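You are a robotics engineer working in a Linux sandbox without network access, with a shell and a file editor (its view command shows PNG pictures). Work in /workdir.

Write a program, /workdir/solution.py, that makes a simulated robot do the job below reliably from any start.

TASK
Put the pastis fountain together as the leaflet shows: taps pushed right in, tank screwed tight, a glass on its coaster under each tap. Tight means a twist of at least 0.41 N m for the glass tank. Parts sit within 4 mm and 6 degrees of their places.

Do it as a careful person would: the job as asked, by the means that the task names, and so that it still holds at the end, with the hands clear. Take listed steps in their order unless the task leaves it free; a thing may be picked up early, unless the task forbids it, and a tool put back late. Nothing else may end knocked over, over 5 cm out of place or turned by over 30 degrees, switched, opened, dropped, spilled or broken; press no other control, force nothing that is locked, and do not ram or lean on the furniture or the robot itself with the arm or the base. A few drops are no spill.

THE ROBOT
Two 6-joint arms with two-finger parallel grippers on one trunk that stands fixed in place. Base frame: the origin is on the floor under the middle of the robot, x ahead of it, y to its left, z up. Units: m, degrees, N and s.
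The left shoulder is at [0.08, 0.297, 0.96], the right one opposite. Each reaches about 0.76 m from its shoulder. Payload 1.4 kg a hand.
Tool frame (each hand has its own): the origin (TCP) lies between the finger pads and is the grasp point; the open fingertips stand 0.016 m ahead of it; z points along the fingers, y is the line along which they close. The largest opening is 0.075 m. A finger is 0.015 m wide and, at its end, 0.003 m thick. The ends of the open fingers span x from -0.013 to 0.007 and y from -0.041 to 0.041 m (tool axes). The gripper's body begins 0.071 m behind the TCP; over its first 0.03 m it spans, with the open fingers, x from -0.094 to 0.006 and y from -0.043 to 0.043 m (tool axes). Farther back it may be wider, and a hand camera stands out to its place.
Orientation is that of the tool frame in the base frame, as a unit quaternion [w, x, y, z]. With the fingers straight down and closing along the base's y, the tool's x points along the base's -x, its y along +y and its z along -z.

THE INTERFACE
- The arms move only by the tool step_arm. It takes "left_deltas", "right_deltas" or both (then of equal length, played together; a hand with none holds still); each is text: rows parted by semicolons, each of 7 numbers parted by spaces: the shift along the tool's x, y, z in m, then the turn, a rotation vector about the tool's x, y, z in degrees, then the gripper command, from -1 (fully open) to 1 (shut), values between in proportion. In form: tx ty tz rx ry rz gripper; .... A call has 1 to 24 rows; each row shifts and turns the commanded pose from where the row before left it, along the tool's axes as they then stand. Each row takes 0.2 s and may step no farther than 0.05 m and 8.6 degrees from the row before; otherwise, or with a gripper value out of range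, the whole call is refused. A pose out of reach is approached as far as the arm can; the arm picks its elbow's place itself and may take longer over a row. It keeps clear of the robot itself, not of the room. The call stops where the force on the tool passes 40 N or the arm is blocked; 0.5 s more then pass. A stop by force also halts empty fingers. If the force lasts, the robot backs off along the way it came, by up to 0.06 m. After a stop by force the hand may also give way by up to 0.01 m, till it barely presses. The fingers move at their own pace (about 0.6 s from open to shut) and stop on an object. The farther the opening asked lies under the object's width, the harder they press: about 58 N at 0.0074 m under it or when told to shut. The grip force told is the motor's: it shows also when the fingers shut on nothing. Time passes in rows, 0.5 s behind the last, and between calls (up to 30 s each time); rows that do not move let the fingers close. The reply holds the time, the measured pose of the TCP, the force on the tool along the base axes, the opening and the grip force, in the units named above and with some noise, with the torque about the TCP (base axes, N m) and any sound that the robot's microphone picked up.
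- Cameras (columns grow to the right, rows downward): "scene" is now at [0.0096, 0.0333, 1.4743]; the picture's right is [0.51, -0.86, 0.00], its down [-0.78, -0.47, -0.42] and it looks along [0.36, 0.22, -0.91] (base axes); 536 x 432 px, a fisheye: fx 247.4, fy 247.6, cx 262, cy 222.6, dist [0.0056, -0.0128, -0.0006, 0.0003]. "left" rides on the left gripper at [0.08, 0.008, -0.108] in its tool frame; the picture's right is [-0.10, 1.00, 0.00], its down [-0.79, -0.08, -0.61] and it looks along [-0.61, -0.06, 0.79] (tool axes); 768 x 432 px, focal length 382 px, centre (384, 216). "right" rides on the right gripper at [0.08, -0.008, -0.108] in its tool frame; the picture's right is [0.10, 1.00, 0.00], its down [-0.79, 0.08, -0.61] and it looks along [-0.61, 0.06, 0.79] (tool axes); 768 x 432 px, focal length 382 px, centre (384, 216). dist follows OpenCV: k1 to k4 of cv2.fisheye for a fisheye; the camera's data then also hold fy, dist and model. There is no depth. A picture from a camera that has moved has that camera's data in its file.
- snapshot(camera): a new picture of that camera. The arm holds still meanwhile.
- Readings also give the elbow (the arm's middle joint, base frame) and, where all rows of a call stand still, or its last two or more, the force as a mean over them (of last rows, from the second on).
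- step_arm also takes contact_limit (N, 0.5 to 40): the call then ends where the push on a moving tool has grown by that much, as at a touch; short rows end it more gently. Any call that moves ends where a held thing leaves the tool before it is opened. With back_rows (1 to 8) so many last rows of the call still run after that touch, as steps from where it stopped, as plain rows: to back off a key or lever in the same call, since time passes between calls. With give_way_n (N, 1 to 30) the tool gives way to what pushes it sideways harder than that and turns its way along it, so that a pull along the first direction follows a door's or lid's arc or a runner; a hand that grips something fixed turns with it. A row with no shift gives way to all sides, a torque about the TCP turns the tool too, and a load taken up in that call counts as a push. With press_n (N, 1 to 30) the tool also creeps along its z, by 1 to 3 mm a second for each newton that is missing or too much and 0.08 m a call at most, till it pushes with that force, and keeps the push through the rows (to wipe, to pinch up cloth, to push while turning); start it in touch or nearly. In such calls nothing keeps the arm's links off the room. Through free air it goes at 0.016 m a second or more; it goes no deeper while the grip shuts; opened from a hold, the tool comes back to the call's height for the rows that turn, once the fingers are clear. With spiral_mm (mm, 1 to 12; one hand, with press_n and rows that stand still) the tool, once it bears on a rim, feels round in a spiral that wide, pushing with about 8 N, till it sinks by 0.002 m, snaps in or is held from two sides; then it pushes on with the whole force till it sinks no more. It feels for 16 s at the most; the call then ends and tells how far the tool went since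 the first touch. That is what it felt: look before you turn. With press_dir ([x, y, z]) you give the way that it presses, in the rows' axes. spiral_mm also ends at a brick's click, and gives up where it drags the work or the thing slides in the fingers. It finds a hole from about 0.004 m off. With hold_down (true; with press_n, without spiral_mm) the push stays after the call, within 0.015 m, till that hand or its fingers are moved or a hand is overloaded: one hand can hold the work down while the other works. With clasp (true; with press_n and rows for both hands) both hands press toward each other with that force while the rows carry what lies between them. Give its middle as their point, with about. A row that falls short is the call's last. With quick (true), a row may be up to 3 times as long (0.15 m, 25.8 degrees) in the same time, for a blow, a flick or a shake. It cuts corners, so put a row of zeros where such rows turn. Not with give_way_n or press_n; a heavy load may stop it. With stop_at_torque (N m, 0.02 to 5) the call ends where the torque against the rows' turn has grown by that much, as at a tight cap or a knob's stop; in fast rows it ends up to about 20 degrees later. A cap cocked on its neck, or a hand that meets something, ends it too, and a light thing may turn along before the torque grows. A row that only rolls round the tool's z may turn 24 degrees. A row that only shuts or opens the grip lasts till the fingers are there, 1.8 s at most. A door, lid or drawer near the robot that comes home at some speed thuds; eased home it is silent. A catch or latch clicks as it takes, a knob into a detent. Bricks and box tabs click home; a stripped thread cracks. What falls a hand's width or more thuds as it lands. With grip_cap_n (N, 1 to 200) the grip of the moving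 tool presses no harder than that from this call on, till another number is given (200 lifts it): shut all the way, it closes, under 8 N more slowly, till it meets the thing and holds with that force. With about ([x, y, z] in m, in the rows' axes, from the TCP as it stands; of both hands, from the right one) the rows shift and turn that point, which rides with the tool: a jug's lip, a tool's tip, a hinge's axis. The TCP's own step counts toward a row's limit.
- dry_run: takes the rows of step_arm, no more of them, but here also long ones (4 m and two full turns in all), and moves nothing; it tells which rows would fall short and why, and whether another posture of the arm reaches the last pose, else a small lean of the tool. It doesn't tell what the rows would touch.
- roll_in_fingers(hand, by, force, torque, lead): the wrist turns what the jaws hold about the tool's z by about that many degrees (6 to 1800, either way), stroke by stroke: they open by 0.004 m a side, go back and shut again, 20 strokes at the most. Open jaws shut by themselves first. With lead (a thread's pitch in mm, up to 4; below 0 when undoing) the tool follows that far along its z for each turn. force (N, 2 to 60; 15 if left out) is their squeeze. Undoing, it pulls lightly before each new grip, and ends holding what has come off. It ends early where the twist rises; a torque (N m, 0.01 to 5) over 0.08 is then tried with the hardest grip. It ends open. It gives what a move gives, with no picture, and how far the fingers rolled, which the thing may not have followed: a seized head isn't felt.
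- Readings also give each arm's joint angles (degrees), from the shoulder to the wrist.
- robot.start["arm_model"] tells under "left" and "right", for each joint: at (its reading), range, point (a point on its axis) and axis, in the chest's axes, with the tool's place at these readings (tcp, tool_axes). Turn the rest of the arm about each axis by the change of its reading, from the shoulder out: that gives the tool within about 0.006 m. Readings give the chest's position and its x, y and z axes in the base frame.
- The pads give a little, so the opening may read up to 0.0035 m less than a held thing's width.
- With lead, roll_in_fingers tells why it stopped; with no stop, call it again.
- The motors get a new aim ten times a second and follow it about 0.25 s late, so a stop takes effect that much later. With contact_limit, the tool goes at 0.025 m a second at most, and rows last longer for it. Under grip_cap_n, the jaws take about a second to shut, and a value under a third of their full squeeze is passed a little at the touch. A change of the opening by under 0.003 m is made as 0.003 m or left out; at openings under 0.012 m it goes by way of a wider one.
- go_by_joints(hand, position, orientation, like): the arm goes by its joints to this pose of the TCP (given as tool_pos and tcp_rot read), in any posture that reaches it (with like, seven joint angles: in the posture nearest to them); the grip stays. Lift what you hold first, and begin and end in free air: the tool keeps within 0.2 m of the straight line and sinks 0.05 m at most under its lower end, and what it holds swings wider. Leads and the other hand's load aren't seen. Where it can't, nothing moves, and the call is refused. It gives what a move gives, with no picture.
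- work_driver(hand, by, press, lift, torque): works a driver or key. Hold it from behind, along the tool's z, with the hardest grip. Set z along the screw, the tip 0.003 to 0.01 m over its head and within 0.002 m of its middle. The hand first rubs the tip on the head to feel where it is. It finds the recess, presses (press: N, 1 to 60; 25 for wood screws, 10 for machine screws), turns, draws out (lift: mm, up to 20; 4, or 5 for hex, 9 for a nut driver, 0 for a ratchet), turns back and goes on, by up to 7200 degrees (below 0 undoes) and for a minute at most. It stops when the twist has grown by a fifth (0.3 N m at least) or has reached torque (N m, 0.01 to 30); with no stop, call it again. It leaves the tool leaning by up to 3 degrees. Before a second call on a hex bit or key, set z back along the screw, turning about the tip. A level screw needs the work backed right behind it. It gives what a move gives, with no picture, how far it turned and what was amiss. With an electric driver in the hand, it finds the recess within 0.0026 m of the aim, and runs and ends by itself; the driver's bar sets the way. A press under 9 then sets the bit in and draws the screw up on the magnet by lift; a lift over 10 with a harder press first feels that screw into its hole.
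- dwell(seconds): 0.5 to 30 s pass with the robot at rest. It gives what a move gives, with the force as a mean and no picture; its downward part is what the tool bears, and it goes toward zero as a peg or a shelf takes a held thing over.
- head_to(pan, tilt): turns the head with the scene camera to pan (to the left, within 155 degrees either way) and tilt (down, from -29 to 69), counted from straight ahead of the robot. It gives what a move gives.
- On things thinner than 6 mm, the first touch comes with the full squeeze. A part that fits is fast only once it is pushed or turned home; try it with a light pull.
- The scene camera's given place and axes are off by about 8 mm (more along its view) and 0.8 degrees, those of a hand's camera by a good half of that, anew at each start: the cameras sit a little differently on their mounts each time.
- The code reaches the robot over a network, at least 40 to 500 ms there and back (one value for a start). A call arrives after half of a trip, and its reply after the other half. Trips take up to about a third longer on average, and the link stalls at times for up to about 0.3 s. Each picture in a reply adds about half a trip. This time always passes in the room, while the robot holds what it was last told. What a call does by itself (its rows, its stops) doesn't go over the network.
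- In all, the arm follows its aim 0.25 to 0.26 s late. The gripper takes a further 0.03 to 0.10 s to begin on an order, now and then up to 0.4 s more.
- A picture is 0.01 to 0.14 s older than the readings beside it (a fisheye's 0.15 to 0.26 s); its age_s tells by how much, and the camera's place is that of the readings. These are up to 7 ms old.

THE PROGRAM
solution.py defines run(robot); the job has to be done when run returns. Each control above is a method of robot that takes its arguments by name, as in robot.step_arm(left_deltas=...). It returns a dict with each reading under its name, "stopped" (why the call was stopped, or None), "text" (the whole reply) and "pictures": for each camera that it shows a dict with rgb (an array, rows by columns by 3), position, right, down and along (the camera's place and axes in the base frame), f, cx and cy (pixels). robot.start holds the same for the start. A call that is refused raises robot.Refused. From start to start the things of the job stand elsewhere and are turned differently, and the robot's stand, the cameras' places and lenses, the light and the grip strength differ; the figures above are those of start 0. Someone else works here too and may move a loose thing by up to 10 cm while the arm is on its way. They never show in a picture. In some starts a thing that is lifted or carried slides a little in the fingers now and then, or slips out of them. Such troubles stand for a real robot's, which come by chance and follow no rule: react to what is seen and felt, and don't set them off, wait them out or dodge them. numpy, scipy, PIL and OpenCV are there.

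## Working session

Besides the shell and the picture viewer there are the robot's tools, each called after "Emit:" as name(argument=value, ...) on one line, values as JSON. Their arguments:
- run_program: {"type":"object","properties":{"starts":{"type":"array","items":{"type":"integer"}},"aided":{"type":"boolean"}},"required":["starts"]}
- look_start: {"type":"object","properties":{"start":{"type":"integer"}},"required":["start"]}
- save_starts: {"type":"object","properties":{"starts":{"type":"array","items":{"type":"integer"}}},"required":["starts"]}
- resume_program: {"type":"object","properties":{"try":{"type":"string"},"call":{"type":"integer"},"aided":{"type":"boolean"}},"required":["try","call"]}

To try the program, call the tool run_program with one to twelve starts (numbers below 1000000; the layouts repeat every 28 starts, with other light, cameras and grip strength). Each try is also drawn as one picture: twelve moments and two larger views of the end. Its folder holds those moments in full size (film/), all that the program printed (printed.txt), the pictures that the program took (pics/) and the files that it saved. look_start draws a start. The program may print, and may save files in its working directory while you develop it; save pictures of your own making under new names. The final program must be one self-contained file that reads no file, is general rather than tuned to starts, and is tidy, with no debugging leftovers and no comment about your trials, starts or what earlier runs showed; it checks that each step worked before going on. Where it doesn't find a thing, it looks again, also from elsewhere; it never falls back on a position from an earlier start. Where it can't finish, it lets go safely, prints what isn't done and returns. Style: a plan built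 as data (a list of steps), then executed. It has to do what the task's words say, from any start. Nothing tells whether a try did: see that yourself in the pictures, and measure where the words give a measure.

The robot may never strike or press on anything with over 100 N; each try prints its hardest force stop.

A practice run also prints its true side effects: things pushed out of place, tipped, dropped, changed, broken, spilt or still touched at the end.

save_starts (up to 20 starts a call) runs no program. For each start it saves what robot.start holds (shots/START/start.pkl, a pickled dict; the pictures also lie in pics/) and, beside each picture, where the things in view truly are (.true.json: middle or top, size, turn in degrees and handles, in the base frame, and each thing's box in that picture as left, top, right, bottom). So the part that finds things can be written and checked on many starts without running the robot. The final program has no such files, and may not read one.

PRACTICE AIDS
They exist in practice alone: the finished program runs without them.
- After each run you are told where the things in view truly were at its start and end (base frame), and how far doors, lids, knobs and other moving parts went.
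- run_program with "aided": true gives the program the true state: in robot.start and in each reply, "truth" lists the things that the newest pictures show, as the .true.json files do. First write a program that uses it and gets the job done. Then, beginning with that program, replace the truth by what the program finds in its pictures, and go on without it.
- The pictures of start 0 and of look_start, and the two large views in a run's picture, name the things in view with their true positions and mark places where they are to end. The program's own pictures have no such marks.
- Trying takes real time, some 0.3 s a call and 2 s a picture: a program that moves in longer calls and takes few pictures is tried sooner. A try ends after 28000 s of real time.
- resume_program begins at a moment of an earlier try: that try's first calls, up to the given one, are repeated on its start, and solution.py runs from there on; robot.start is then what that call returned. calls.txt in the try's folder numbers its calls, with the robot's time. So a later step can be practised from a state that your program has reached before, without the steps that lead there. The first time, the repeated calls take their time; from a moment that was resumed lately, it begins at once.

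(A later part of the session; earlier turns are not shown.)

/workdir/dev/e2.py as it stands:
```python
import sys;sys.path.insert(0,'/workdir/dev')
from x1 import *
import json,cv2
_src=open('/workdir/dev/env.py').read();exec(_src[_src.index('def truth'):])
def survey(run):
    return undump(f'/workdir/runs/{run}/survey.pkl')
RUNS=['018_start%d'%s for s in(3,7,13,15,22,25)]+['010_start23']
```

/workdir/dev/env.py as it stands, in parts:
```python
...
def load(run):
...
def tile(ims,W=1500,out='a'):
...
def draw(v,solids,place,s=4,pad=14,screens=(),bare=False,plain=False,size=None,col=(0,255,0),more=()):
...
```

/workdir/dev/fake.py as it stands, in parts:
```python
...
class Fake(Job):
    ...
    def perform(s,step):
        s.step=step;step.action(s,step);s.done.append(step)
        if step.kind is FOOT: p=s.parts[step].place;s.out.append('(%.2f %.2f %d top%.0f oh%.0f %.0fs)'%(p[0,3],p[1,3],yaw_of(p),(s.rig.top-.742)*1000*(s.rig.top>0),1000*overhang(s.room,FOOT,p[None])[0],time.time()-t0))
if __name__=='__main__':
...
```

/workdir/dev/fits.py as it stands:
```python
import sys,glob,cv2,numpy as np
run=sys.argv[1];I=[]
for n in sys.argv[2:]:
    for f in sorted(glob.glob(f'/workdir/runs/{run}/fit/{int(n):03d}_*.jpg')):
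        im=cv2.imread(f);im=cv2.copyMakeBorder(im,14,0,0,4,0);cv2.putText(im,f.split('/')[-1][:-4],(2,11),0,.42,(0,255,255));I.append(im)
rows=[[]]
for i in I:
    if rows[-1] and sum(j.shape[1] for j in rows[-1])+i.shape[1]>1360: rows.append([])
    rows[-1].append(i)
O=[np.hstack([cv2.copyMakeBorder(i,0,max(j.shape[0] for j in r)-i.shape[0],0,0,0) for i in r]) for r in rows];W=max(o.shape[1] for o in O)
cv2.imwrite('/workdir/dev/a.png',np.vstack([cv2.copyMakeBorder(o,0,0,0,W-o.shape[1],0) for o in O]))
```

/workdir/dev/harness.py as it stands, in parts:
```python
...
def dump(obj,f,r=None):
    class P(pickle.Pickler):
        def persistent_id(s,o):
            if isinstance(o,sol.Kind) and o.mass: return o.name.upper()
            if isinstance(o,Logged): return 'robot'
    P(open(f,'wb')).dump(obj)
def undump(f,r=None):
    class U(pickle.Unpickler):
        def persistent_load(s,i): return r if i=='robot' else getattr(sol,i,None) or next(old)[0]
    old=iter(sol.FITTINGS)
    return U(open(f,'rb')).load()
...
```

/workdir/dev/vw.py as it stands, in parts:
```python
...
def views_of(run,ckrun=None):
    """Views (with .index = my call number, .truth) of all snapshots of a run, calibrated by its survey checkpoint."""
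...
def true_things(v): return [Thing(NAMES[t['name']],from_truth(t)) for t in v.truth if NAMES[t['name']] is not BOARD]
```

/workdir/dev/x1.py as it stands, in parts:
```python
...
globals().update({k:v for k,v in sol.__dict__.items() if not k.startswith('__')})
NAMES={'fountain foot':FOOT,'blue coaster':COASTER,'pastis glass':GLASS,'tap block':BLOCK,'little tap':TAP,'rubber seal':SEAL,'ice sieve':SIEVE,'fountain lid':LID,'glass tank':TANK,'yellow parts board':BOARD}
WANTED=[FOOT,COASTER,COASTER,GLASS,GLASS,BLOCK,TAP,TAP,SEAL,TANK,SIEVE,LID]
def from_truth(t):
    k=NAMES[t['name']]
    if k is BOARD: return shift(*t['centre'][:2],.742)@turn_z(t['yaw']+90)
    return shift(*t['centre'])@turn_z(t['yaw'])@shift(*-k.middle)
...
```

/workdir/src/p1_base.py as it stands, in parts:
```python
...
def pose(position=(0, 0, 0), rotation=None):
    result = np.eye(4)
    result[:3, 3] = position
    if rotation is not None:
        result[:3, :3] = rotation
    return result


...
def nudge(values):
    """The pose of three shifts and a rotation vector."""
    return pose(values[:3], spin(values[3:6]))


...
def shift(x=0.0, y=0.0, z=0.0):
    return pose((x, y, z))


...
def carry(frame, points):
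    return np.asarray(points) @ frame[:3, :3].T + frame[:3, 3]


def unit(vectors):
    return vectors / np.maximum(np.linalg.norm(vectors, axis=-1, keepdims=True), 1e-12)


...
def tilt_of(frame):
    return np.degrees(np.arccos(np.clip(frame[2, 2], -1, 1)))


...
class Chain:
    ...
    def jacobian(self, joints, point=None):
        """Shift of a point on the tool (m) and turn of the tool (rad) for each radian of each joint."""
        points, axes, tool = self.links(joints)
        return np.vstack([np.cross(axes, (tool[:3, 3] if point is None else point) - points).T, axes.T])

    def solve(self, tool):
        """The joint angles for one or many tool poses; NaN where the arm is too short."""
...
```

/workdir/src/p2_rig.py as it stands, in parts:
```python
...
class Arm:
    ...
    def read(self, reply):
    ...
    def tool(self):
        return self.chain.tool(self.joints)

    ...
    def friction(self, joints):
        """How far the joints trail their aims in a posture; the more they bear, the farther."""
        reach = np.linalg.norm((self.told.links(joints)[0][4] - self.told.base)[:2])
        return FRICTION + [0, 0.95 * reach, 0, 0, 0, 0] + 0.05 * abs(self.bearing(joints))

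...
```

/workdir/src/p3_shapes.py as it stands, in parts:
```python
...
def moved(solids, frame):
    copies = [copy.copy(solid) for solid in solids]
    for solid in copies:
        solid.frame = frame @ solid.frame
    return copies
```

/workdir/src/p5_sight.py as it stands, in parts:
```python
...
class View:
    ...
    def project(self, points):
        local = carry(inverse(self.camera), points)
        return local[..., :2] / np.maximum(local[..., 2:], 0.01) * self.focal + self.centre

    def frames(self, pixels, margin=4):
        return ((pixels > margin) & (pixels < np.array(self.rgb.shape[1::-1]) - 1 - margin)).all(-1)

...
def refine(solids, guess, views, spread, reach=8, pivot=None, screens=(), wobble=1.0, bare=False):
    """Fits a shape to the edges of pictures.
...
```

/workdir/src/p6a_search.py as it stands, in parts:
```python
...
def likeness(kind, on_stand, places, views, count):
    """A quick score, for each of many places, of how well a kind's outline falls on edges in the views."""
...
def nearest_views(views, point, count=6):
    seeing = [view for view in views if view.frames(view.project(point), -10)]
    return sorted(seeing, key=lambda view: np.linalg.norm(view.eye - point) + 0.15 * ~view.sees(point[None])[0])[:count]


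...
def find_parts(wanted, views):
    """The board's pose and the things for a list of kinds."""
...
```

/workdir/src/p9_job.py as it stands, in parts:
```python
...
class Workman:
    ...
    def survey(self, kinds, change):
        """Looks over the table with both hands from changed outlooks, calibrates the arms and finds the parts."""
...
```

```bash
cd /workdir/dev && cat harness.py && cat > t17.py <<'E'
from vw import *
import sys
run,a,b=sys.argv[1],int(sys.argv[2]),int(sys.argv[3]);h=sys.argv[4]
L=pickle.load(open(f'/workdir/runs/{run}/log.pkl','rb'))
arm=Arm(h,L[0][2]);pq=arm.joints;pa=None;pp=arm.told.tool(pq)
for i,(n,k,r) in enumerate(L):
    if n=='step_arm' and h+'_deltas' in k:
        rows=[np.array(x.split(),float) for x in k[h+'_deltas'].split(';')]
        for x in rows: arm.aim=arm.aim@nudge(x)
        arm.read(r);aq=arm.told.solve(arm.aim)
        if r.get('stopped'): print('STOP',i)
        P=arm.told.tool(arm.joints)
        if a<=i<=b: print(i,len(rows),'daim',aq-pa,'dq',arm.joints-pq,'lag',aq-arm.joints,'dp',((P-pp)[:3,3]*1000).round(1))
        pq=arm.joints;pa=aq;pp=P
    if i==a: print(arm.joints,arm.friction(arm.joints));print((arm.told.jacobian(arm.joints)[:3]*np.radians(1)*1000))
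E
python3 t17.py 027_start115 233 262 right; python3 t17.py 027_start115 332 346 right
```

```text
"""Development harness: loads src as module 'sol', logs calls, saves and restores checkpoints."""
import sys,glob,pickle,os,time,types,traceback,io
import numpy as np
sol=types.ModuleType('sol');sys.modules['sol']=sol
SRC=os.environ.get('SRC','/workdir/src')
for _f in sorted(glob.glob(SRC+'/p*.py')): exec(compile(open(_f).read(),_f,'exec'),sol.__dict__)
np.set_printoptions(precision=2,suppress=True,linewidth=170)
def key(r): return '%.2f_'%r.get('clock',-1)+'_'.join('%.1f'%x for h in('left','right') for x in r.get(h+'_joint angles',[]))
class Logged:
    def __init__(s,robot):
        s._r=robot;s.start=robot.start;s.Refused=robot.Refused;s.log=[('start',{},robot.start)];s.base=0;s.truth=robot.start.get('truth');s.last=robot.start
    def __getattr__(s,n):
        if n.startswith('__'): raise AttributeError(n)
        def f(**k):
            r=getattr(s._r,n)(**k);s.log.append((n,k,{**r,'pictures':{c:{**p,'rgb':None if not s.keep else p['rgb']} for c,p in r['pictures'].items()}}));s.truth=r.get('truth') or s.truth;s.last=r;return r
        return f
    keep=False
    @property
    def n(s): return s.base+len(s.log)-1
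    def save(s): pickle.dump(s.log,open('log.pkl','wb'))
def dump(obj,f,r=None):
    class P(pickle.Pickler):
        def persistent_id(s,o):
            if isinstance(o,sol.Kind) and o.mass: return o.name.upper()
            if isinstance(o,Logged): return 'robot'
    P(open(f,'wb')).dump(obj)
def undump(f,r=None):
    class U(pickle.Unpickler):
        def persistent_load(s,i): return r if i=='robot' else getattr(sol,i,None) or next(old)[0]
    old=iter(sol.FITTINGS)
    return U(open(f,'rb')).load()
def checkpoint(r,state,name=''):
    if 'left_joint angles' not in r.last: r.dwell(seconds=.5)
    dump((r.n,state),'/workdir/dev/ck/'+key(r.last)+'.pkl');print('CHECKPOINT',name,'call',r.n)
def restore(r):
    f='/workdir/dev/ck/'+key(r.start)+'.pkl'
    if r.start.get('clock') and os.path.exists(f):
        r.base,state=undump(f,r);return state
233 11 daim [ 31.15  11.18 -34.99  29.29  14.32  28.96] dq [ 31.11   9.3  -33.88  28.68  14.    29.  ] lag [-0.12  0.9  -1.52  0.41  0.33 -0.03] dp [  5.7 202.8  82.2]
[ 38.82  24.54  92.64  43.98 109.4   33.2 ] [0.24 0.74 0.56 0.42 0.44 0.42]
[[-4.12 -0.77 -4.03 -3.24  1.66 -0.02]
 [ 6.03 -0.62 -3.24 -2.6  -2.36  0.76]
 [ 0.   -6.93 -5.02 -0.74  0.54 -0.07]]
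235 3 daim [ 1.71  2.96 -4.2   2.09  0.54  1.71] dq [ 1.36  3.14 -4.65  2.22  0.21  1.19] lag [ 0.23  0.72 -1.08  0.28  0.66  0.49] dp [ 3.4 15.9 -0.4]
236 1 daim [-0.01 -0.82  0.24 -0.97 -0.11 -0.38] dq [-0.06  0.09 -0.52  0.19 -0.01  0.  ] lag [ 0.28 -0.2  -0.32 -0.88  0.56  0.11] dp [1.6 0.8 1.8]
237 1 daim [ 0.04  0.78  0.48  0.65 -0.37  0.01] dq [ 0.06  0.01  0.02  0.02  0.01 -0.  ] lag [ 0.26  0.57  0.13 -0.24  0.18  0.13] dp [-0.4  0.2 -0.2]
238 1 daim [-0.23  0.15  0.11 -0.    0.01  0.  ] dq [-0.07  0.06  0.37 -0.01  0.09  0.  ] lag [ 0.09  0.66 -0.12 -0.23  0.1   0.13] dp [-1.  -1.8 -2.2]
239 1 daim [ 0.25 -1.58 -0.67 -0.55  0.02  0.  ] dq [ 0.2  -0.09 -0.7  -0.01 -0.    0.1 ] lag [ 0.14 -0.83 -0.09 -0.77  0.12  0.03] dp [1.9 3.7 4.2]
240 1 daim [-0.24  1.49  0.31  0.68 -0.    0.01] dq [-0.32  0.09 -0.02 -0.01  0.01 -0.1 ] lag [ 0.21  0.58  0.25 -0.08  0.11  0.14] dp [ 1.5 -2.  -0.5]
241 1 daim [ 0.17  0.04  0.04  0.58 -0.04 -0.02] dq [ 0.2   0.5  -0.05  0.94  0.   -0.  ] lag [ 0.19  0.12  0.34 -0.45  0.07  0.13] dp [-4.1 -1.5 -4. ]
242 1 daim [-0.16 -0.8  -1.24 -0.47  0.08  0.08] dq [ 0.01 -0.05 -0.61 -0.13 -0.11  0.01] lag [ 0.02 -0.63 -0.29 -0.78  0.26  0.2 ] dp [2.6 2.7 3.4]
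243 1 daim [-0.02  0.57  0.57  0.64 -0.04 -0.01] dq [-0.23  0.   -0.01  0.09  0.01 -0.  ] lag [ 0.23 -0.05  0.28 -0.23  0.21  0.19] dp [ 0.8 -1.6  0. ]
244 1 daim [ 0.18  0.01  0.1   0.02 -0.03 -0.  ] dq [ 0.27  0.03  0.01 -0.01  0.01 -0.  ] lag [ 0.14 -0.08  0.37 -0.21  0.17  0.19] dp [-1.2  1.6 -0.3]
246 1 daim [-0.13 -0.06 -0.03  0.48  0.47  0.04] dq [-0.19  0.06  0.03  0.45  0.2  -0.01] lag [ 0.2  -0.2   0.32 -0.18  0.44  0.24] dp [-0.4 -3.  -0.7]
247 1 daim [ 0.19 -0.57  0.05 -0.52 -0.34  0.37] dq [ 0.19 -0.09  0.07 -0.03 -0.1   0.  ] lag [ 0.2  -0.68  0.29 -0.66  0.2   0.6 ] dp [-1.1  1.3  0.2]
249 4 daim [ 1.36  2.54 -2.7   0.21  0.82  1.23] dq [ 0.76  1.61 -2.18  0.91  1.37  0.9 ] lag [ 0.8   0.25 -0.23 -1.36 -0.36  0.93] dp [ 3.1  5.8 -0.7]
250 4 daim [ 0.59  0.92 -1.43  0.26 -0.67  0.58] dq [ 0.34  0.68 -1.11  1.2   0.49  0.3 ] lag [ 1.05  0.49 -0.55 -2.3  -1.52  1.2 ] dp [-0.8  1.1  0.1]
251 4 daim [ 0.11 -0.59  0.28  0.14  0.04  0.11] dq [ 0.18 -0.   -0.09  0.21  0.31  0.2 ] lag [ 0.99 -0.1  -0.18 -2.38 -1.78  1.12] dp [-0.6  0.2  0.5]
252 3 daim [ 1.1  -0.19 -1.22 -5.76 -5.36  1.34] dq [ 0.12  0.01 -0.02 -0.13 -0.41  0.21] lag [ 1.97 -0.31 -1.38 -8.01 -6.73  2.26] dp [-0.8  2.3 -0.2]
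253 3 daim [ 0.12  0.01 -0.03 -0.15 -0.39  0.2 ] dq [ 0.   -0.01 -0.02 -0.01  0.    0.  ] lag [ 2.09 -0.28 -1.39 -8.15 -7.12  2.46] dp [0.1 0.1 0.2]
254 3 daim [-2.1   0.29  1.14  8.03  7.15 -2.51] dq [-0.11  0.01  0.03  0.32  0.8  -0.4 ] lag [ 0.1   0.   -0.28 -0.44 -0.77  0.35] dp [ 0.8 -3.8  0.2]
256 2 daim [-1.74 -4.57  6.29 -5.02 -2.37 -1.83] dq [-1.28 -3.33  5.11 -4.18 -2.77 -0.81] lag [-0.35 -1.24  0.9  -1.28 -0.38 -0.67] dp [-2.8 -5.4 -0.3]
258 1 daim [-0.19  1.1  -1.06  0.43  0.46  0.51] dq [-0.17  0.09 -0.11 -0.01  0.09 -0.1 ] lag [-0.37 -0.23 -0.05 -0.85 -0.   -0.06] dp [ 1.3 -1.  -0. ]
260 1 daim [-0.04  0.71  0.36 -0.01  0.05 -0.18] dq [-0.22  0.02 -0.02 -0.13 -0.09 -0.1 ] lag [-0.19  0.46  0.33 -0.74  0.14 -0.14] dp [ 1.3 -0.8  0. ]
262 4 daim [ 1.72  2.25 -4.16  2.25  0.74  1.56] dq [ 0.81  2.   -2.88  1.73  0.9   0.5 ] lag [ 0.73  0.72 -0.95 -0.21 -0.02  0.92] dp [ 2.   6.7 -0.7]
332 3 daim [ 1.56  2.66 -4.02  3.02  0.94  1.47] dq [ 1.56  2.7  -4.37  2.53  1.02  1.09] lag [ 0.18 -0.14  0.15 -0.21  0.65  0.62] dp [ 2.  13.7  1.4]
[ 40.17  28.23  87.12  46.45 109.62  34.39] [0.24 0.75 0.56 0.42 0.44 0.42]
[[-4.43 -0.75 -3.86 -3.18  1.72 -0.02]
 [ 6.13 -0.64 -3.25 -2.68 -2.31  0.76]
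 [ 0.   -7.19 -5.01 -0.7   0.54 -0.07]]
333 1 daim [ 0.01 -1.04 -0.03  0.53 -0.11 -0.31] dq [-0.07 -0.14  0.11  0.87 -0.02  0.11] lag [ 0.26 -1.04  0.01 -0.56  0.56  0.21] dp [-2.8 -2.9 -0.2]
334 1 daim [ 0.04  0.56  0.07 -0.63 -0.36  0.05] dq [ 0.14  0.11 -0.09 -0.1   0.08  0.  ] lag [ 0.15 -0.59  0.18 -1.09  0.11  0.25] dp [ 0.1  1.2 -0.2]
335 1 daim [-0.22  0.07 -0.11  0.02  0.04  0.01] dq [-0.13 -0.02 -0.02 -0.01  0.01 -0.  ] lag [ 0.05 -0.5   0.09 -1.07  0.14  0.26] dp [ 0.7 -0.7  0.3]
336 1 daim [ 0.23 -0.01  0.01 -0.09 -0.02 -0.  ] dq [ 0.15 -0.04  0.03 -0.04  0.02 -0.  ] lag [ 0.14 -0.47  0.07 -1.12  0.1   0.26] dp [-0.6  0.9  0.2]
337 1 daim [-0.23 -0.02  0.05 -0.13  0.02  0.  ] dq [-0.09  0.05 -0.06  0.01 -0.01  0.1 ] lag [-0.01 -0.54  0.17 -1.26  0.13  0.16] dp [ 0.5 -0.3 -0.1]
338 1 daim [ 0.24  0.03 -0.06 -0.03 -0.01  0.  ] dq [ 0.06 -0.01 -0.   -0.1  -0.02  0.  ] lag [ 0.17 -0.5   0.11 -1.19  0.14  0.16] dp [0.  0.7 0.1]
340 4 daim [ 1.26  2.07 -2.53  1.49  0.74  1.44] dq [ 0.86  0.9  -1.48  0.72  0.42  0.59] lag [ 0.58  0.67 -0.93 -0.42  0.46  1.  ] dp [-0.4  7.   0.6]
341 4 daim [ 0.72  1.13 -1.76  0.85 -0.18  0.7 ] dq [ 1.1   1.57 -2.44  1.17  0.4   1.2 ] lag [ 0.2   0.23 -0.25 -0.75 -0.12  0.5 ] dp [-0.1 10.5  0.1]
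342 3 daim [ 0.34  0.56 -0.88 -0.43  0.13  0.34] dq [ 0.28  0.48 -0.78  0.13 -0.19  0.3 ] lag [ 0.26  0.31 -0.34 -1.3   0.2   0.54] dp [0.4 4.3 0.2]
343 3 daim [ 1.72 -0.97 -0.63 -7.1  -7.26  1.91] dq [ 0.17  0.04 -0.01 -0.13 -0.79  0.3 ] lag [ 1.81 -0.7  -0.96 -8.28 -6.27  2.15] dp [-1.8  3.4 -0.6]
344 3 daim [ 0.15  0.04 -0.02 -0.16 -0.75  0.3 ] dq [ 0.01 -0.03  0.03 -0.01 -0.01  0.  ] lag [ 1.96 -0.63 -1.01 -8.42 -7.01  2.45] dp [-0.1 -0.   0. ]
345 3 daim [-2.07  0.28  1.2   8.18  6.98 -2.51] dq [-0.22  0.01 -0.19  0.56  0.68 -0.4 ] lag [ 0.11 -0.36  0.39 -0.81 -0.7   0.34] dp [ 1.3 -4.1  0.9]
```

```bash
cd /workdir && python3 dev/lg.py 027_start120 ; python3 dev/lg.py 027_start120 407 575 | cut -c1-260
```

```text
   63 surveyed seal 3 | lid 3 | coaster 3 | foot 2 | block 3 | coaster 3 | tank 3 | tap 3 | sieve 2 | tap 4 | glass 2 | glass 2
63 foot: coaster R g0 l30 foot L g1 l30
   93 !! stopped in row 8 (left hand): the held thing left the tool; the commanded pose is now the measured one None
   93 TROUBLE Missing('the foot is not where it was') ['perform', 'stand', 'transfer', 'set_down', 'move', 'follow', 'send']
   97 find foot [0.494 -0.024 0.888]
   99 ?? truth fountain foot [0.474, 0.062, 0.811] -85.0 0
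   104 found [0.472 0.061 0.814] tilt 1 {'name': 'fountain foot', 'centre': [0.474, 0.062, 0.811], 'size': [0.236, 0.104, 0.139], 'yaw': -85.0, 'tilt': 0, 'f
104 foot: foot L g1 l30
   125 foot at [0.438 -0.028] -91
126 first coaster: coaster R g0 l30
   142 TROUBLE Missing('the coaster is not where it was') ['perform', 'fit', 'fetch', 'take', 'grasp']
   145 find coaster [0.648 -0.238 0.748]
   151 found [0.648 -0.240 0.747] tilt 1 {'name': 'blue coaster', 'centre': [0.647, -0.24, 0.749], 'size': [0.058, 0.058, 0.014], 'yaw': -55.0, 'tilt': 0, 'f
151 first coaster: coaster R g0 l30 0/2 1/2 -0/1 -0/2
226 second coaster: coaster L g0 l30 -0/1 -1/1
248 first glass: glass R g0 l30 1/1 2/2
278 second glass: glass L g0 l30 1/0 2/0
301 tap block: block L g0 l20 -0/0 -1/1
324 first tap: tap R g0 l20 0/1 0/1
356 second tap: tap R g2 l28 3/2 3/3
384 seal: seal L g0 l20 -0/1 0/1
407 tank: tank L g0 l38 8/2 8/2 twist 67 ..12 15 10 13 14 5 11 53 79 1/4
   564 TROUBLE Trouble('the tank is not in its seat') ['perform', 'screw', 'check']
568 tank: 1/4 tank R g0 l38
   593 ?? truth little tap [0.441, -0.068, 0.899] -89.0 3
   593 ?? truth little tap [0.439, 0.02, 0.901] 92.0 1
   593 TROUBLE Missing('the block is not where it was') ['perform', 'screw', 'insert', 'look', 'sight', 'refit']
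   596 find block [0.438 -0.025 0.889]
   598 ?? truth tap block [0.245, -0.496, 0.85] 151.0 3
   598 ?? truth little tap [0.207, -0.476, 0.845] 152.0 4
   598 ?? truth little tap [0.284, -0.517, 0.847] -27.0 2
   598 ?? truth rubber seal [0.246, -0.497, 0.86] 77.0 3
   630 TROUBLE in find Trouble('the block cannot be found')
Traceback (most recent call last):
  File "/workdir/src/p9_job.py", line 411, in run
    self.perform(step)
    ~~~~~~~~~~~~^^^^^^
  File "/workdir/dev/live.py", line 10, in <lambda>
    old=getattr(cls,name);setattr(cls,name,lambda s,*a,**k:f(old,s,*a,**k))
                                                           ~^^^^^^^^^^^^^^
  File "/workdir/dev/live.py", line 94, in _
    try: old(s,step)
         ~~~^^^^^^^^
  File "/workdir/src/p9_job.py", line 393, in perform
    step.action(self, step)
    ~~~~~~~~~~~^^^^^^^^^^^^
  File "/workdir/src/p9_job.py", line 385, in screw
    self.insert(arm, step, turn, watcher)
    ~~~~~~~~~~~^^^^^^^^^^^^^^^^^^^^^^^^^^
  File "/workdir/src/p9_job.py", line 340, in insert
    look()
    ~~~~^^
  File "/workdir/src/p9_job.py", line 330, in look
    self.sight(step, view)
    ~~~~~~~~~~^^^^^^^^^^^^
  File "/workdir/src/p9_job.py", line 276, in sight
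    self.refit(marks, view)
    ~~~~~~~~~~^^^^^^^^^^^^^
  File "/workdir/dev/live.py", line 10, in <lambda>
    old=getattr(cls,name);setattr(cls,name,lambda s,*a,**k:f(old,s,*a,**k))
                                                           ~^^^^^^^^^^^^^^
  File "/workdir/dev/live.py", line 26, in _
    try: return old(s,t,*a,**k)
                ~~~^^^^^^^^^^^^
  File "/workdir/src/p9_job.py", line 62, in refit
    raise Missing(first)
sol.Missing: the block is not where it was
During handling of the above exception, another exception occurred:
Traceback (most recent call last):
  File "/workdir/dev/live.py", line 116, in go
    else: job.run()
          ~~~~~~~^^
  File "/workdir/src/p9_job.py", line 413, in run
    self.recover(trouble)
    ~~~~~~~~~~~~^^^^^^^^^
  File "/workdir/src/p9_job.py", line 403, in recover
    self.find(trouble.thing)
    ~~~~~~~~~^^^^^^^^^^^^^^^
  File "/workdir/dev/live.py", line 10, in <lambda>
    old=getattr(cls,name);setattr(cls,name,lambda s,*a,**k:f(old,s,*a,**k))
                                                           ~^^^^^^^^^^^^^^
  File "/workdir/dev/live.py", line 102, in _
    try: old(s,t)
         ~~~^^^^^
  File "/workdir/src/p9_job.py", line 130, in find
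    raise Trouble(f"the {kind.name} cannot be found")
sol.Trouble: the block cannot be found

407 STEP tank clock 628 real 1092 | take tank left grip 0 lean 38 [0.569 0.479 0.791] tilt 1
410 tank 0.58 n463 [1.7 1.8 3.3] [0.2 -0.7 0]
412 settle 1 [0.4 0.2 1.1] [0.2 -0.1 -0.3]
413 shut w 56.7 27N
415 held tank 0.53 n453 [-0.8 0.2 -0.9] [0 0.4 -0.1]
419 held tank 0.40 n348 [-0.3 1.9 -2.1] [0.7 0 0] | block 0.59 n162 [-0.6 3.6 -1.0] [-0.5 0.2 0.7]
423 settle 3 [-0.9 0.2 -0.9] [0.1 0.1 -0.1]
424 held tank 0.43 n411 [-1.1 -1.3 0.5] [-0.1 -0.3 0.1] | block 0.59 n152 [0.7 0.7 -0.1] [-0.1 0.1 0.3]
426 settle 2 [-0.4 0.2 -0.3] [-0.4 -0.3 0]
427 held tank 0.45 n416 [-1.0 -1.0 -0.2] [-0.1 0.1 0.1] | block 0.60 n152 [0.5 0.6 -0.1] [0 0 -0.1]
428 settle 1 [0.3 -0.2 0.3] [-0.4 -0.3 -0.2]
429 held tank 0.45 n415 [0.1 0.2 -0.3] [-0.1 0.1 0] | block 0.60 n144 [-0.6 -0.4 0.2] [0.1 0 0]
433 held tank 0.45 n405 [1.2 0.9 0.7] [0.3 1.4 -0.1] | block 0.59 n157 [0.6 0.5 -0.4] [-0.3 0.2 0.3] | out 8.5 aside 1.8 turn 0.6 true [5.2 3.8 8.6] tilt 2/0
435 settle 1 [0.3 -0.5 -0.9] [-0.1 0.1 -0.2]
436 held tank 0.45 n412 [-0.5 1.0 -2.9] [0.2 0.2 0] | block 0.58 n144 [0 -0.2 0.2] [-0.3 0.1 -0.3]
440 held tank 0.46 n402 [0.4 -1.8 3.2] [-0.2 0.4 0.1] | block 0.63 n143 [0 -0.2 0.2] [-0.1 0.1 0.1] | out 8.5 aside 1.8 turn 0.8 true [5.2 3.8 8.6] tilt 2/0
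561 twist 67 -1 -3 2 3 5 -3 4 2 14 -0 3 6 -4 10 5 11 10 2 3 9 7 -2 1 0 15 10 7 5 9 8 4 5 6 12 16 8 12 14 12 19 21 18 15 19 13 14 7 8 5 16 10 16 5 4 7 14 5 21 12 15 10 13 14 5 11 53 79
564 block 0.63 n131 [1.4 0 -0.4] [0 0.1 -0.8] | tank 0.44 n390 [-1.0 -3.9 0.6] [1.1 -0.1 0] | out 1.0 aside 3.6 turn 1.1 true [0.2 -0.2 0.6] tilt 0/0 | TROUBLE Trouble('the tank is not in its seat') ['perform', 'screw', 'check']
568 STEP tank clock 866 real 1629 | out 1.0 aside 3.6 turn 1.1 true [0.2 -0.2 0.6] tilt 0/0 | out 1.0 aside 3.6 turn 1.1 true [0.2 -0.2 0.6] tilt 0/0 | take tank right grip 0 lean 38 [0.442 025 0.948] tilt 1
571 tank 0.55 n446 [-1.4 1.4 0.4] [0.5 -0.2 -0.1]
573 tank 0.58 n443 [-0.4 -1.0 -0.2] [0.4 -0.3 0]
575 settle 1 [0.2 0.3 1.0] [0.2 -0.2 0.2]
Traceback (most recent call last):
  File "/workdir/src/p9_job.py", line 411, in run
    self.perform(step)
    ~~~~~~~~~~~~^^^^^^
  File "/workdir/dev/live.py", line 10, in <lambda>
    old=getattr(cls,name);setattr(cls,name,lambda s,*a,**k:f(old,s,*a,**k))
                                                           ~^^^^^^^^^^^^^^
  File "/workdir/dev/live.py", line 94, in _
    try: old(s,step)
         ~~~^^^^^^^^
  File "/workdir/src/p9_job.py", line 393, in perform
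    step.action(self, step)
    ~~~~~~~~~~~^^^^^^^^^^^^
  File "/workdir/src/p9_job.py", line 385, in screw
    self.insert(arm, step, turn, watcher)
    ~~~~~~~~~~~^^^^^^^^^^^^^^^^^^^^^^^^^^
  File "/workdir/src/p9_job.py", line 340, in insert
    look()
    ~~~~^^
  File "/workdir/src/p9_job.py", line 330, in look
    self.sight(step, view)
    ~~~~~~~~~~^^^^^^^^^^^^
  File "/workdir/src/p9_job.py", line 276, in sight
    self.refit(marks, view)
    ~~~~~~~~~~^^^^^^^^^^^^^
  File "/workdir/dev/live.py", line 10, in <lambda>
    old=getattr(cls,name);setattr(cls,name,lambda s,*a,**k:f(old,s,*a,**k))
                                                           ~^^^^^^^^^^^^^^
  File "/workdir/dev/live.py", line 26, in _
    try: return old(s,t,*a,**k)
                ~~~^^^^^^^^^^^^
  File "/workdir/src/p9_job.py", line 62, in refit
    raise Missing(first)
sol.Missing: the block is not where it was
During handling of the above exception, another exception occurred:
Traceback (most recent call last):
  File "/workdir/dev/live.py", line 116, in go
    else: job.run()
          ~~~~~~~^^
  File "/workdir/src/p9_job.py", line 413, in run
    self.recover(trouble)
    ~~~~~~~~~~~~^^^^^^^^^
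  File "/workdir/src/p9_job.py", line 403, in recover
    self.find(trouble.thing)
    ~~~~~~~~~^^^^^^^^^^^^^^^
  File "/workdir/dev/live.py", line 10, in <lambda>
    old=getattr(cls,name);setattr(cls,name,lambda s,*a,**k:f(old,s,*a,**k))
                                                           ~^^^^^^^^^^^^^^
  File "/workdir/dev/live.py", line 102, in _
    try: old(s,t)
         ~~~^^^^^
  File "/workdir/src/p9_job.py", line 130, in find
    raise Trouble(f"the {kind.name} cannot be found")
sol.Trouble: the block cannot be found
```

```bash
cd /workdir && python3 dev/fits.py 027_start120 415 429 440 564
```

```text
(no output)
```

View /workdir/dev/a.png

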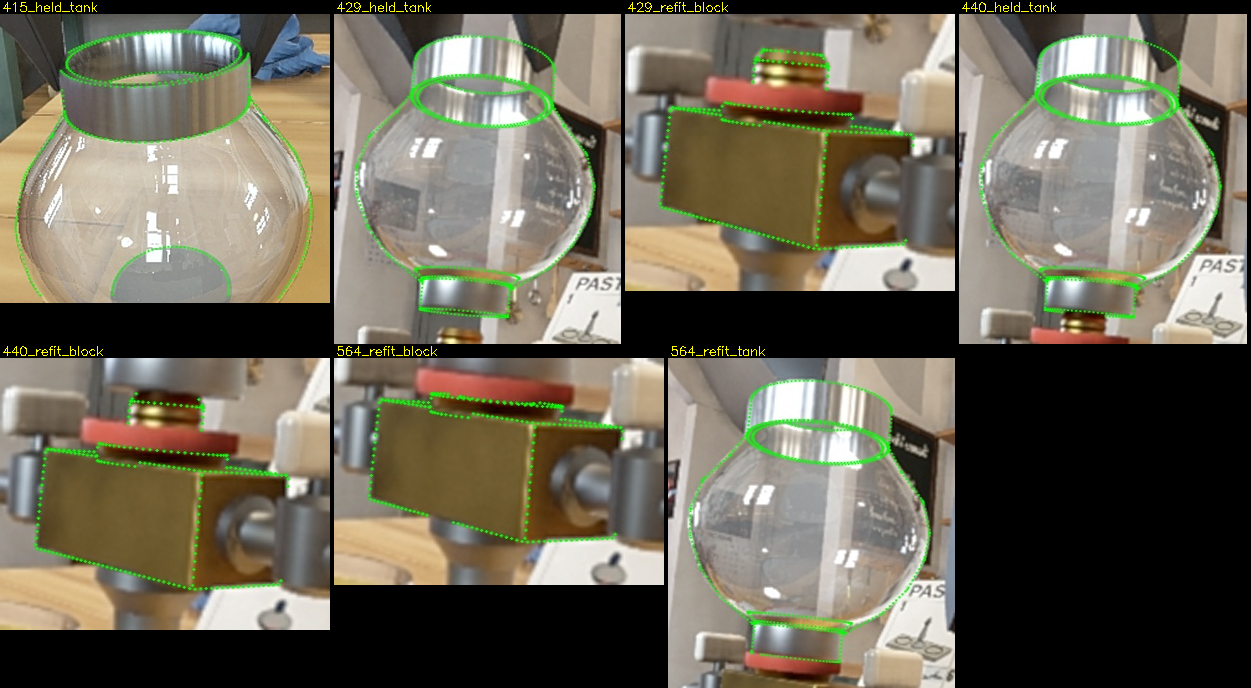

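```bash
cd /workdir/dev && cat > t18.py <<'E'
from vw import *
out=[]
for run in ('024_start0','024_start13','027_start120'):
    V=views_of(run)
    for v in V:
        T={t['name']:t for t in v.truth}
        if 'tap block' not in T or 'glass tank' not in T: continue
        b,t=T['tap block'],T['glass tank']
        if np.linalg.norm(np.subtract(b['centre'],t['centre']))>.11 or t['tilt']>2: continue
        B,P=from_truth(b),from_truth(t)
        if not v.frames(v.project(B[:3,3])) or np.linalg.norm(v.eye-B[:3,3])>.4: continue
        oth=[s for x in true_things(v) if x.kind in (SEAL,TAP) for s in x.solids]
        fb=refine(BLOCK.solids,B,[v],[.006]*3+[.5,.5,1],20,screens=oth+moved(TANK.solids,P));ft=refine(TANK.solids,P,[v],[.006]*3+[1,1,2],20,pose(t['centre']),screens=oth)
        s=unit(B[:3,3]-v.eye);eb=carry(fb.place,BLOCK.middle)-b['centre'];et=carry(ft.place,TANK.middle)-t['centre']
        if fb.support>.4 and ft.support>.3:
            print(run[4:],v.index,v.arm.hand[0],'d %.2f'%np.linalg.norm(v.eye-B[:3,3]),s,'%.2f %.2f'%(fb.support,ft.support),'depth b %.1f t %.1f'%(eb@s*1e3,et@s*1e3),'rel',(et-eb)*1e3)
            out.append((v,fb.place,ft.place,B,P))
dump(out,'/tmp/tankviews.pkl')
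E
python3 t18.py
```

```text
start0 526 r d 0.24 [ 0.47  0.88 -0.03] 0.72 0.47 depth b 3.1 t 2.9 rel [ 1.53 -1.    0.21]
start0 531 r d 0.24 [ 0.47  0.88 -0.03] 0.69 0.46 depth b 2.9 t 2.3 rel [ 1.16 -1.31  0.57]
start0 536 r d 0.24 [ 0.47  0.88 -0.03] 0.66 0.45 depth b 2.6 t 2.3 rel [ 1.21 -1.03 -0.09]
start0 540 r d 0.24 [ 0.47  0.88 -0.02] 0.70 0.45 depth b 3.1 t 2.9 rel [ 1.58 -0.99  0.57]
start0 545 r d 0.24 [ 0.48  0.88 -0.02] 0.65 0.45 depth b 2.5 t 1.9 rel [ 0.85 -1.09 -0.96]
start0 683 r d 0.24 [ 0.48  0.88 -0.01] 0.70 0.46 depth b 2.4 t 1.6 rel [ 0.   -0.98 -0.54]
start13 403 r d 0.23 [ 0.24  0.97 -0.05] 0.71 0.44 depth b 0.3 t 1.4 rel [1.7  0.77 0.75]
start13 406 r d 0.22 [ 0.24  0.97 -0.05] 0.68 0.46 depth b 0.1 t 0.5 rel [ 1.42  0.04 -0.26]
start13 410 r d 0.22 [ 0.24  0.97 -0.05] 0.67 0.49 depth b -0.3 t 0.3 rel [ 1.3   0.32 -0.5 ]
start13 548 r d 0.22 [ 0.24  0.97 -0.03] 0.76 0.45 depth b -1.3 t 0.3 rel [0.96 1.44 0.2 ]
start13 665 l d 0.28 [ 0.44 -0.69 -0.58] 0.68 0.46 depth b 1.6 t -0.3 rel [-0.98  0.88  1.4 ]
start13 667 l d 0.28 [ 0.82 -0.05 -0.57] 0.74 0.43 depth b 2.3 t 2.6 rel [ 0.45 -0.37  0.15]
start13 669 l d 0.28 [ 0.7   0.42 -0.58] 0.72 0.44 depth b 0.8 t -0.2 rel [-0.19 -1.32  0.48]
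start13 673 l d 0.32 [ 0.86 -0.26 -0.44] 0.77 0.41 depth b 3.4 t 0.6 rel [-1.94  0.68  2.22]
start13 677 l d 0.28 [ 0.68 -0.44 -0.58] 0.74 0.44 depth b 2.3 t 7.8 rel [ 3.45 -3.71 -2.68]
start13 689 l d 0.40 [ 0.73  0.54 -0.41] 0.79 0.59 depth b 0.0 t -0.9 rel [-0.32 -1.04  0.43]
start13 695 l d 0.27 [ 0.69 -0.4  -0.6 ] 0.70 0.44 depth b 2.4 t 2.0 rel [0.03 0.19 0.59]
start13 697 l d 0.31 [ 0.86  0.24 -0.45] 0.69 0.54 depth b 1.0 t 0.7 rel [-0.17  0.02  0.35]
start13 701 l d 0.35 [ 0.56 -0.73 -0.4 ] 0.73 0.41 depth b 0.7 t 0.9 rel [-3.12 -2.31 -0.64]
start13 703 l d 0.40 [ 0.75 -0.51 -0.41] 0.65 0.46 depth b 2.0 t 0.2 rel [-1.55 -0.17  1.84]
start13 705 l d 0.25 [ 0.84 -0.03 -0.55] 0.71 0.40 depth b 2.3 t 3.4 rel [1.51 0.33 0.17]
start120 419 r d 0.25 [ 0.66  0.73 -0.16] 0.53 0.41 depth b 2.0 t 1.0 rel [ 0.13 -1.7  -0.61]
start120 424 r d 0.25 [ 0.66  0.73 -0.16] 0.49 0.44 depth b 2.4 t 0.8 rel [-0.42 -1.73  0.26]
start120 427 r d 0.25 [ 0.66  0.73 -0.16] 0.51 0.44 depth b 2.7 t 0.4 rel [-1.12 -2.13  0.01]
start120 429 r d 0.25 [ 0.66  0.73 -0.16] 0.52 0.44 depth b 1.6 t 1.0 rel [ 0.08 -1.09 -0.58]
start120 433 r d 0.25 [ 0.66  0.73 -0.16] 0.49 0.45 depth b 4.4 t 0.3 rel [-1.8  -4.01 -0.2 ]
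start120 436 r d 0.25 [ 0.66  0.73 -0.16] 0.49 0.44 depth b 4.1 t -0.0 rel [-1.97 -3.96 -0.19]
start120 440 r d 0.25 [ 0.66  0.73 -0.16] 0.54 0.45 depth b 5.6 t 0.5 rel [-2.89 -4.24  0.13]
start120 564 r d 0.26 [ 0.66  0.73 -0.16] 0.54 0.44 depth b 1.6 t 0.7 rel [ 0.29 -1.59 -0.24]
start120 582 l d 0.24 [ 0.47 -0.88 -0.02] 0.63 0.47 depth b -1.6 t 0.5 rel [ 2.26 -1.17 -0.11]
start120 593 l d 0.24 [ 0.47 -0.88  0.05] 0.54 0.51 depth b -0.3 t 1.2 rel [ 1.8  -0.75  0.25]
```

```bash
cd /workdir/dev && cat > t19.py <<'E'
from vw import *
import sys
views,true,_=undump(f'/workdir/runs/{sys.argv[1]}/survey.pkl')
_po=sol.pick_out
def po(w,fits,known=()):
    for k,o,f in fits:
        if k.name==sys.argv[2]: print(k.name,'%.2f'%f.support,f.points,carry(f.place,k.middle).round(3),'%.0f'%tilt_of(f.place))
    return _po(w,fits,known)
sol.pick_out=po
try: sol.find_parts(WANTED,views)
except Trouble as e: print(e)
K=getattr(sol,sys.argv[2].upper());I=[]
for n,L in true.items():
    if NAMES[n] is K:
        for c in L:
            U=nearest_views(views,c);f=refine(K.solids,shift(*c-K.middle),U,[.004,.004,.003,1.2,1.2,8],10,pose(c),wobble=.6)
            print(c,[round(np.linalg.norm(v.eye-c),2) for v in U],'%.2f'%f.support,(carry(f.place,K.middle)-c)*1e3,likeness(K,False,f.place[None],views,20),likeness(K,False,f.place[None],views,70))
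            I+=[draw(v,K.solids,f.place,size=200) for v in U]
tile(I,1250)
E
python3 t19.py 027_start134 glass
```

```text
glass 0.33 1603 [0.59 0.36 0.78] 0
glass 0.26 1970 [ 0.63 -0.08  0.78] 1
glass 0.12 2143 [0.48 0.53 0.78] 2
glass 0.19 1939 [0.58 0.5  0.79] 1
glass 0.12 1829 [0.6  0.52 0.78] 3
not found: glass
[0.59 0.35 0.78] [np.float64(0.34), np.float64(0.37), np.float64(0.38), np.float64(0.47), np.float64(0.47), np.float64(0.49)] 0.33 [ 0.51  0.8  -1.85] [0.27] [0.28]
[ 0.63 -0.08  0.78] [np.float64(0.34), np.float64(0.38), np.float64(0.39), np.float64(0.4), np.float64(0.42), np.float64(0.45)] 0.26 [ 0.44  1.19 -2.31] [0.21] [0.24]
```

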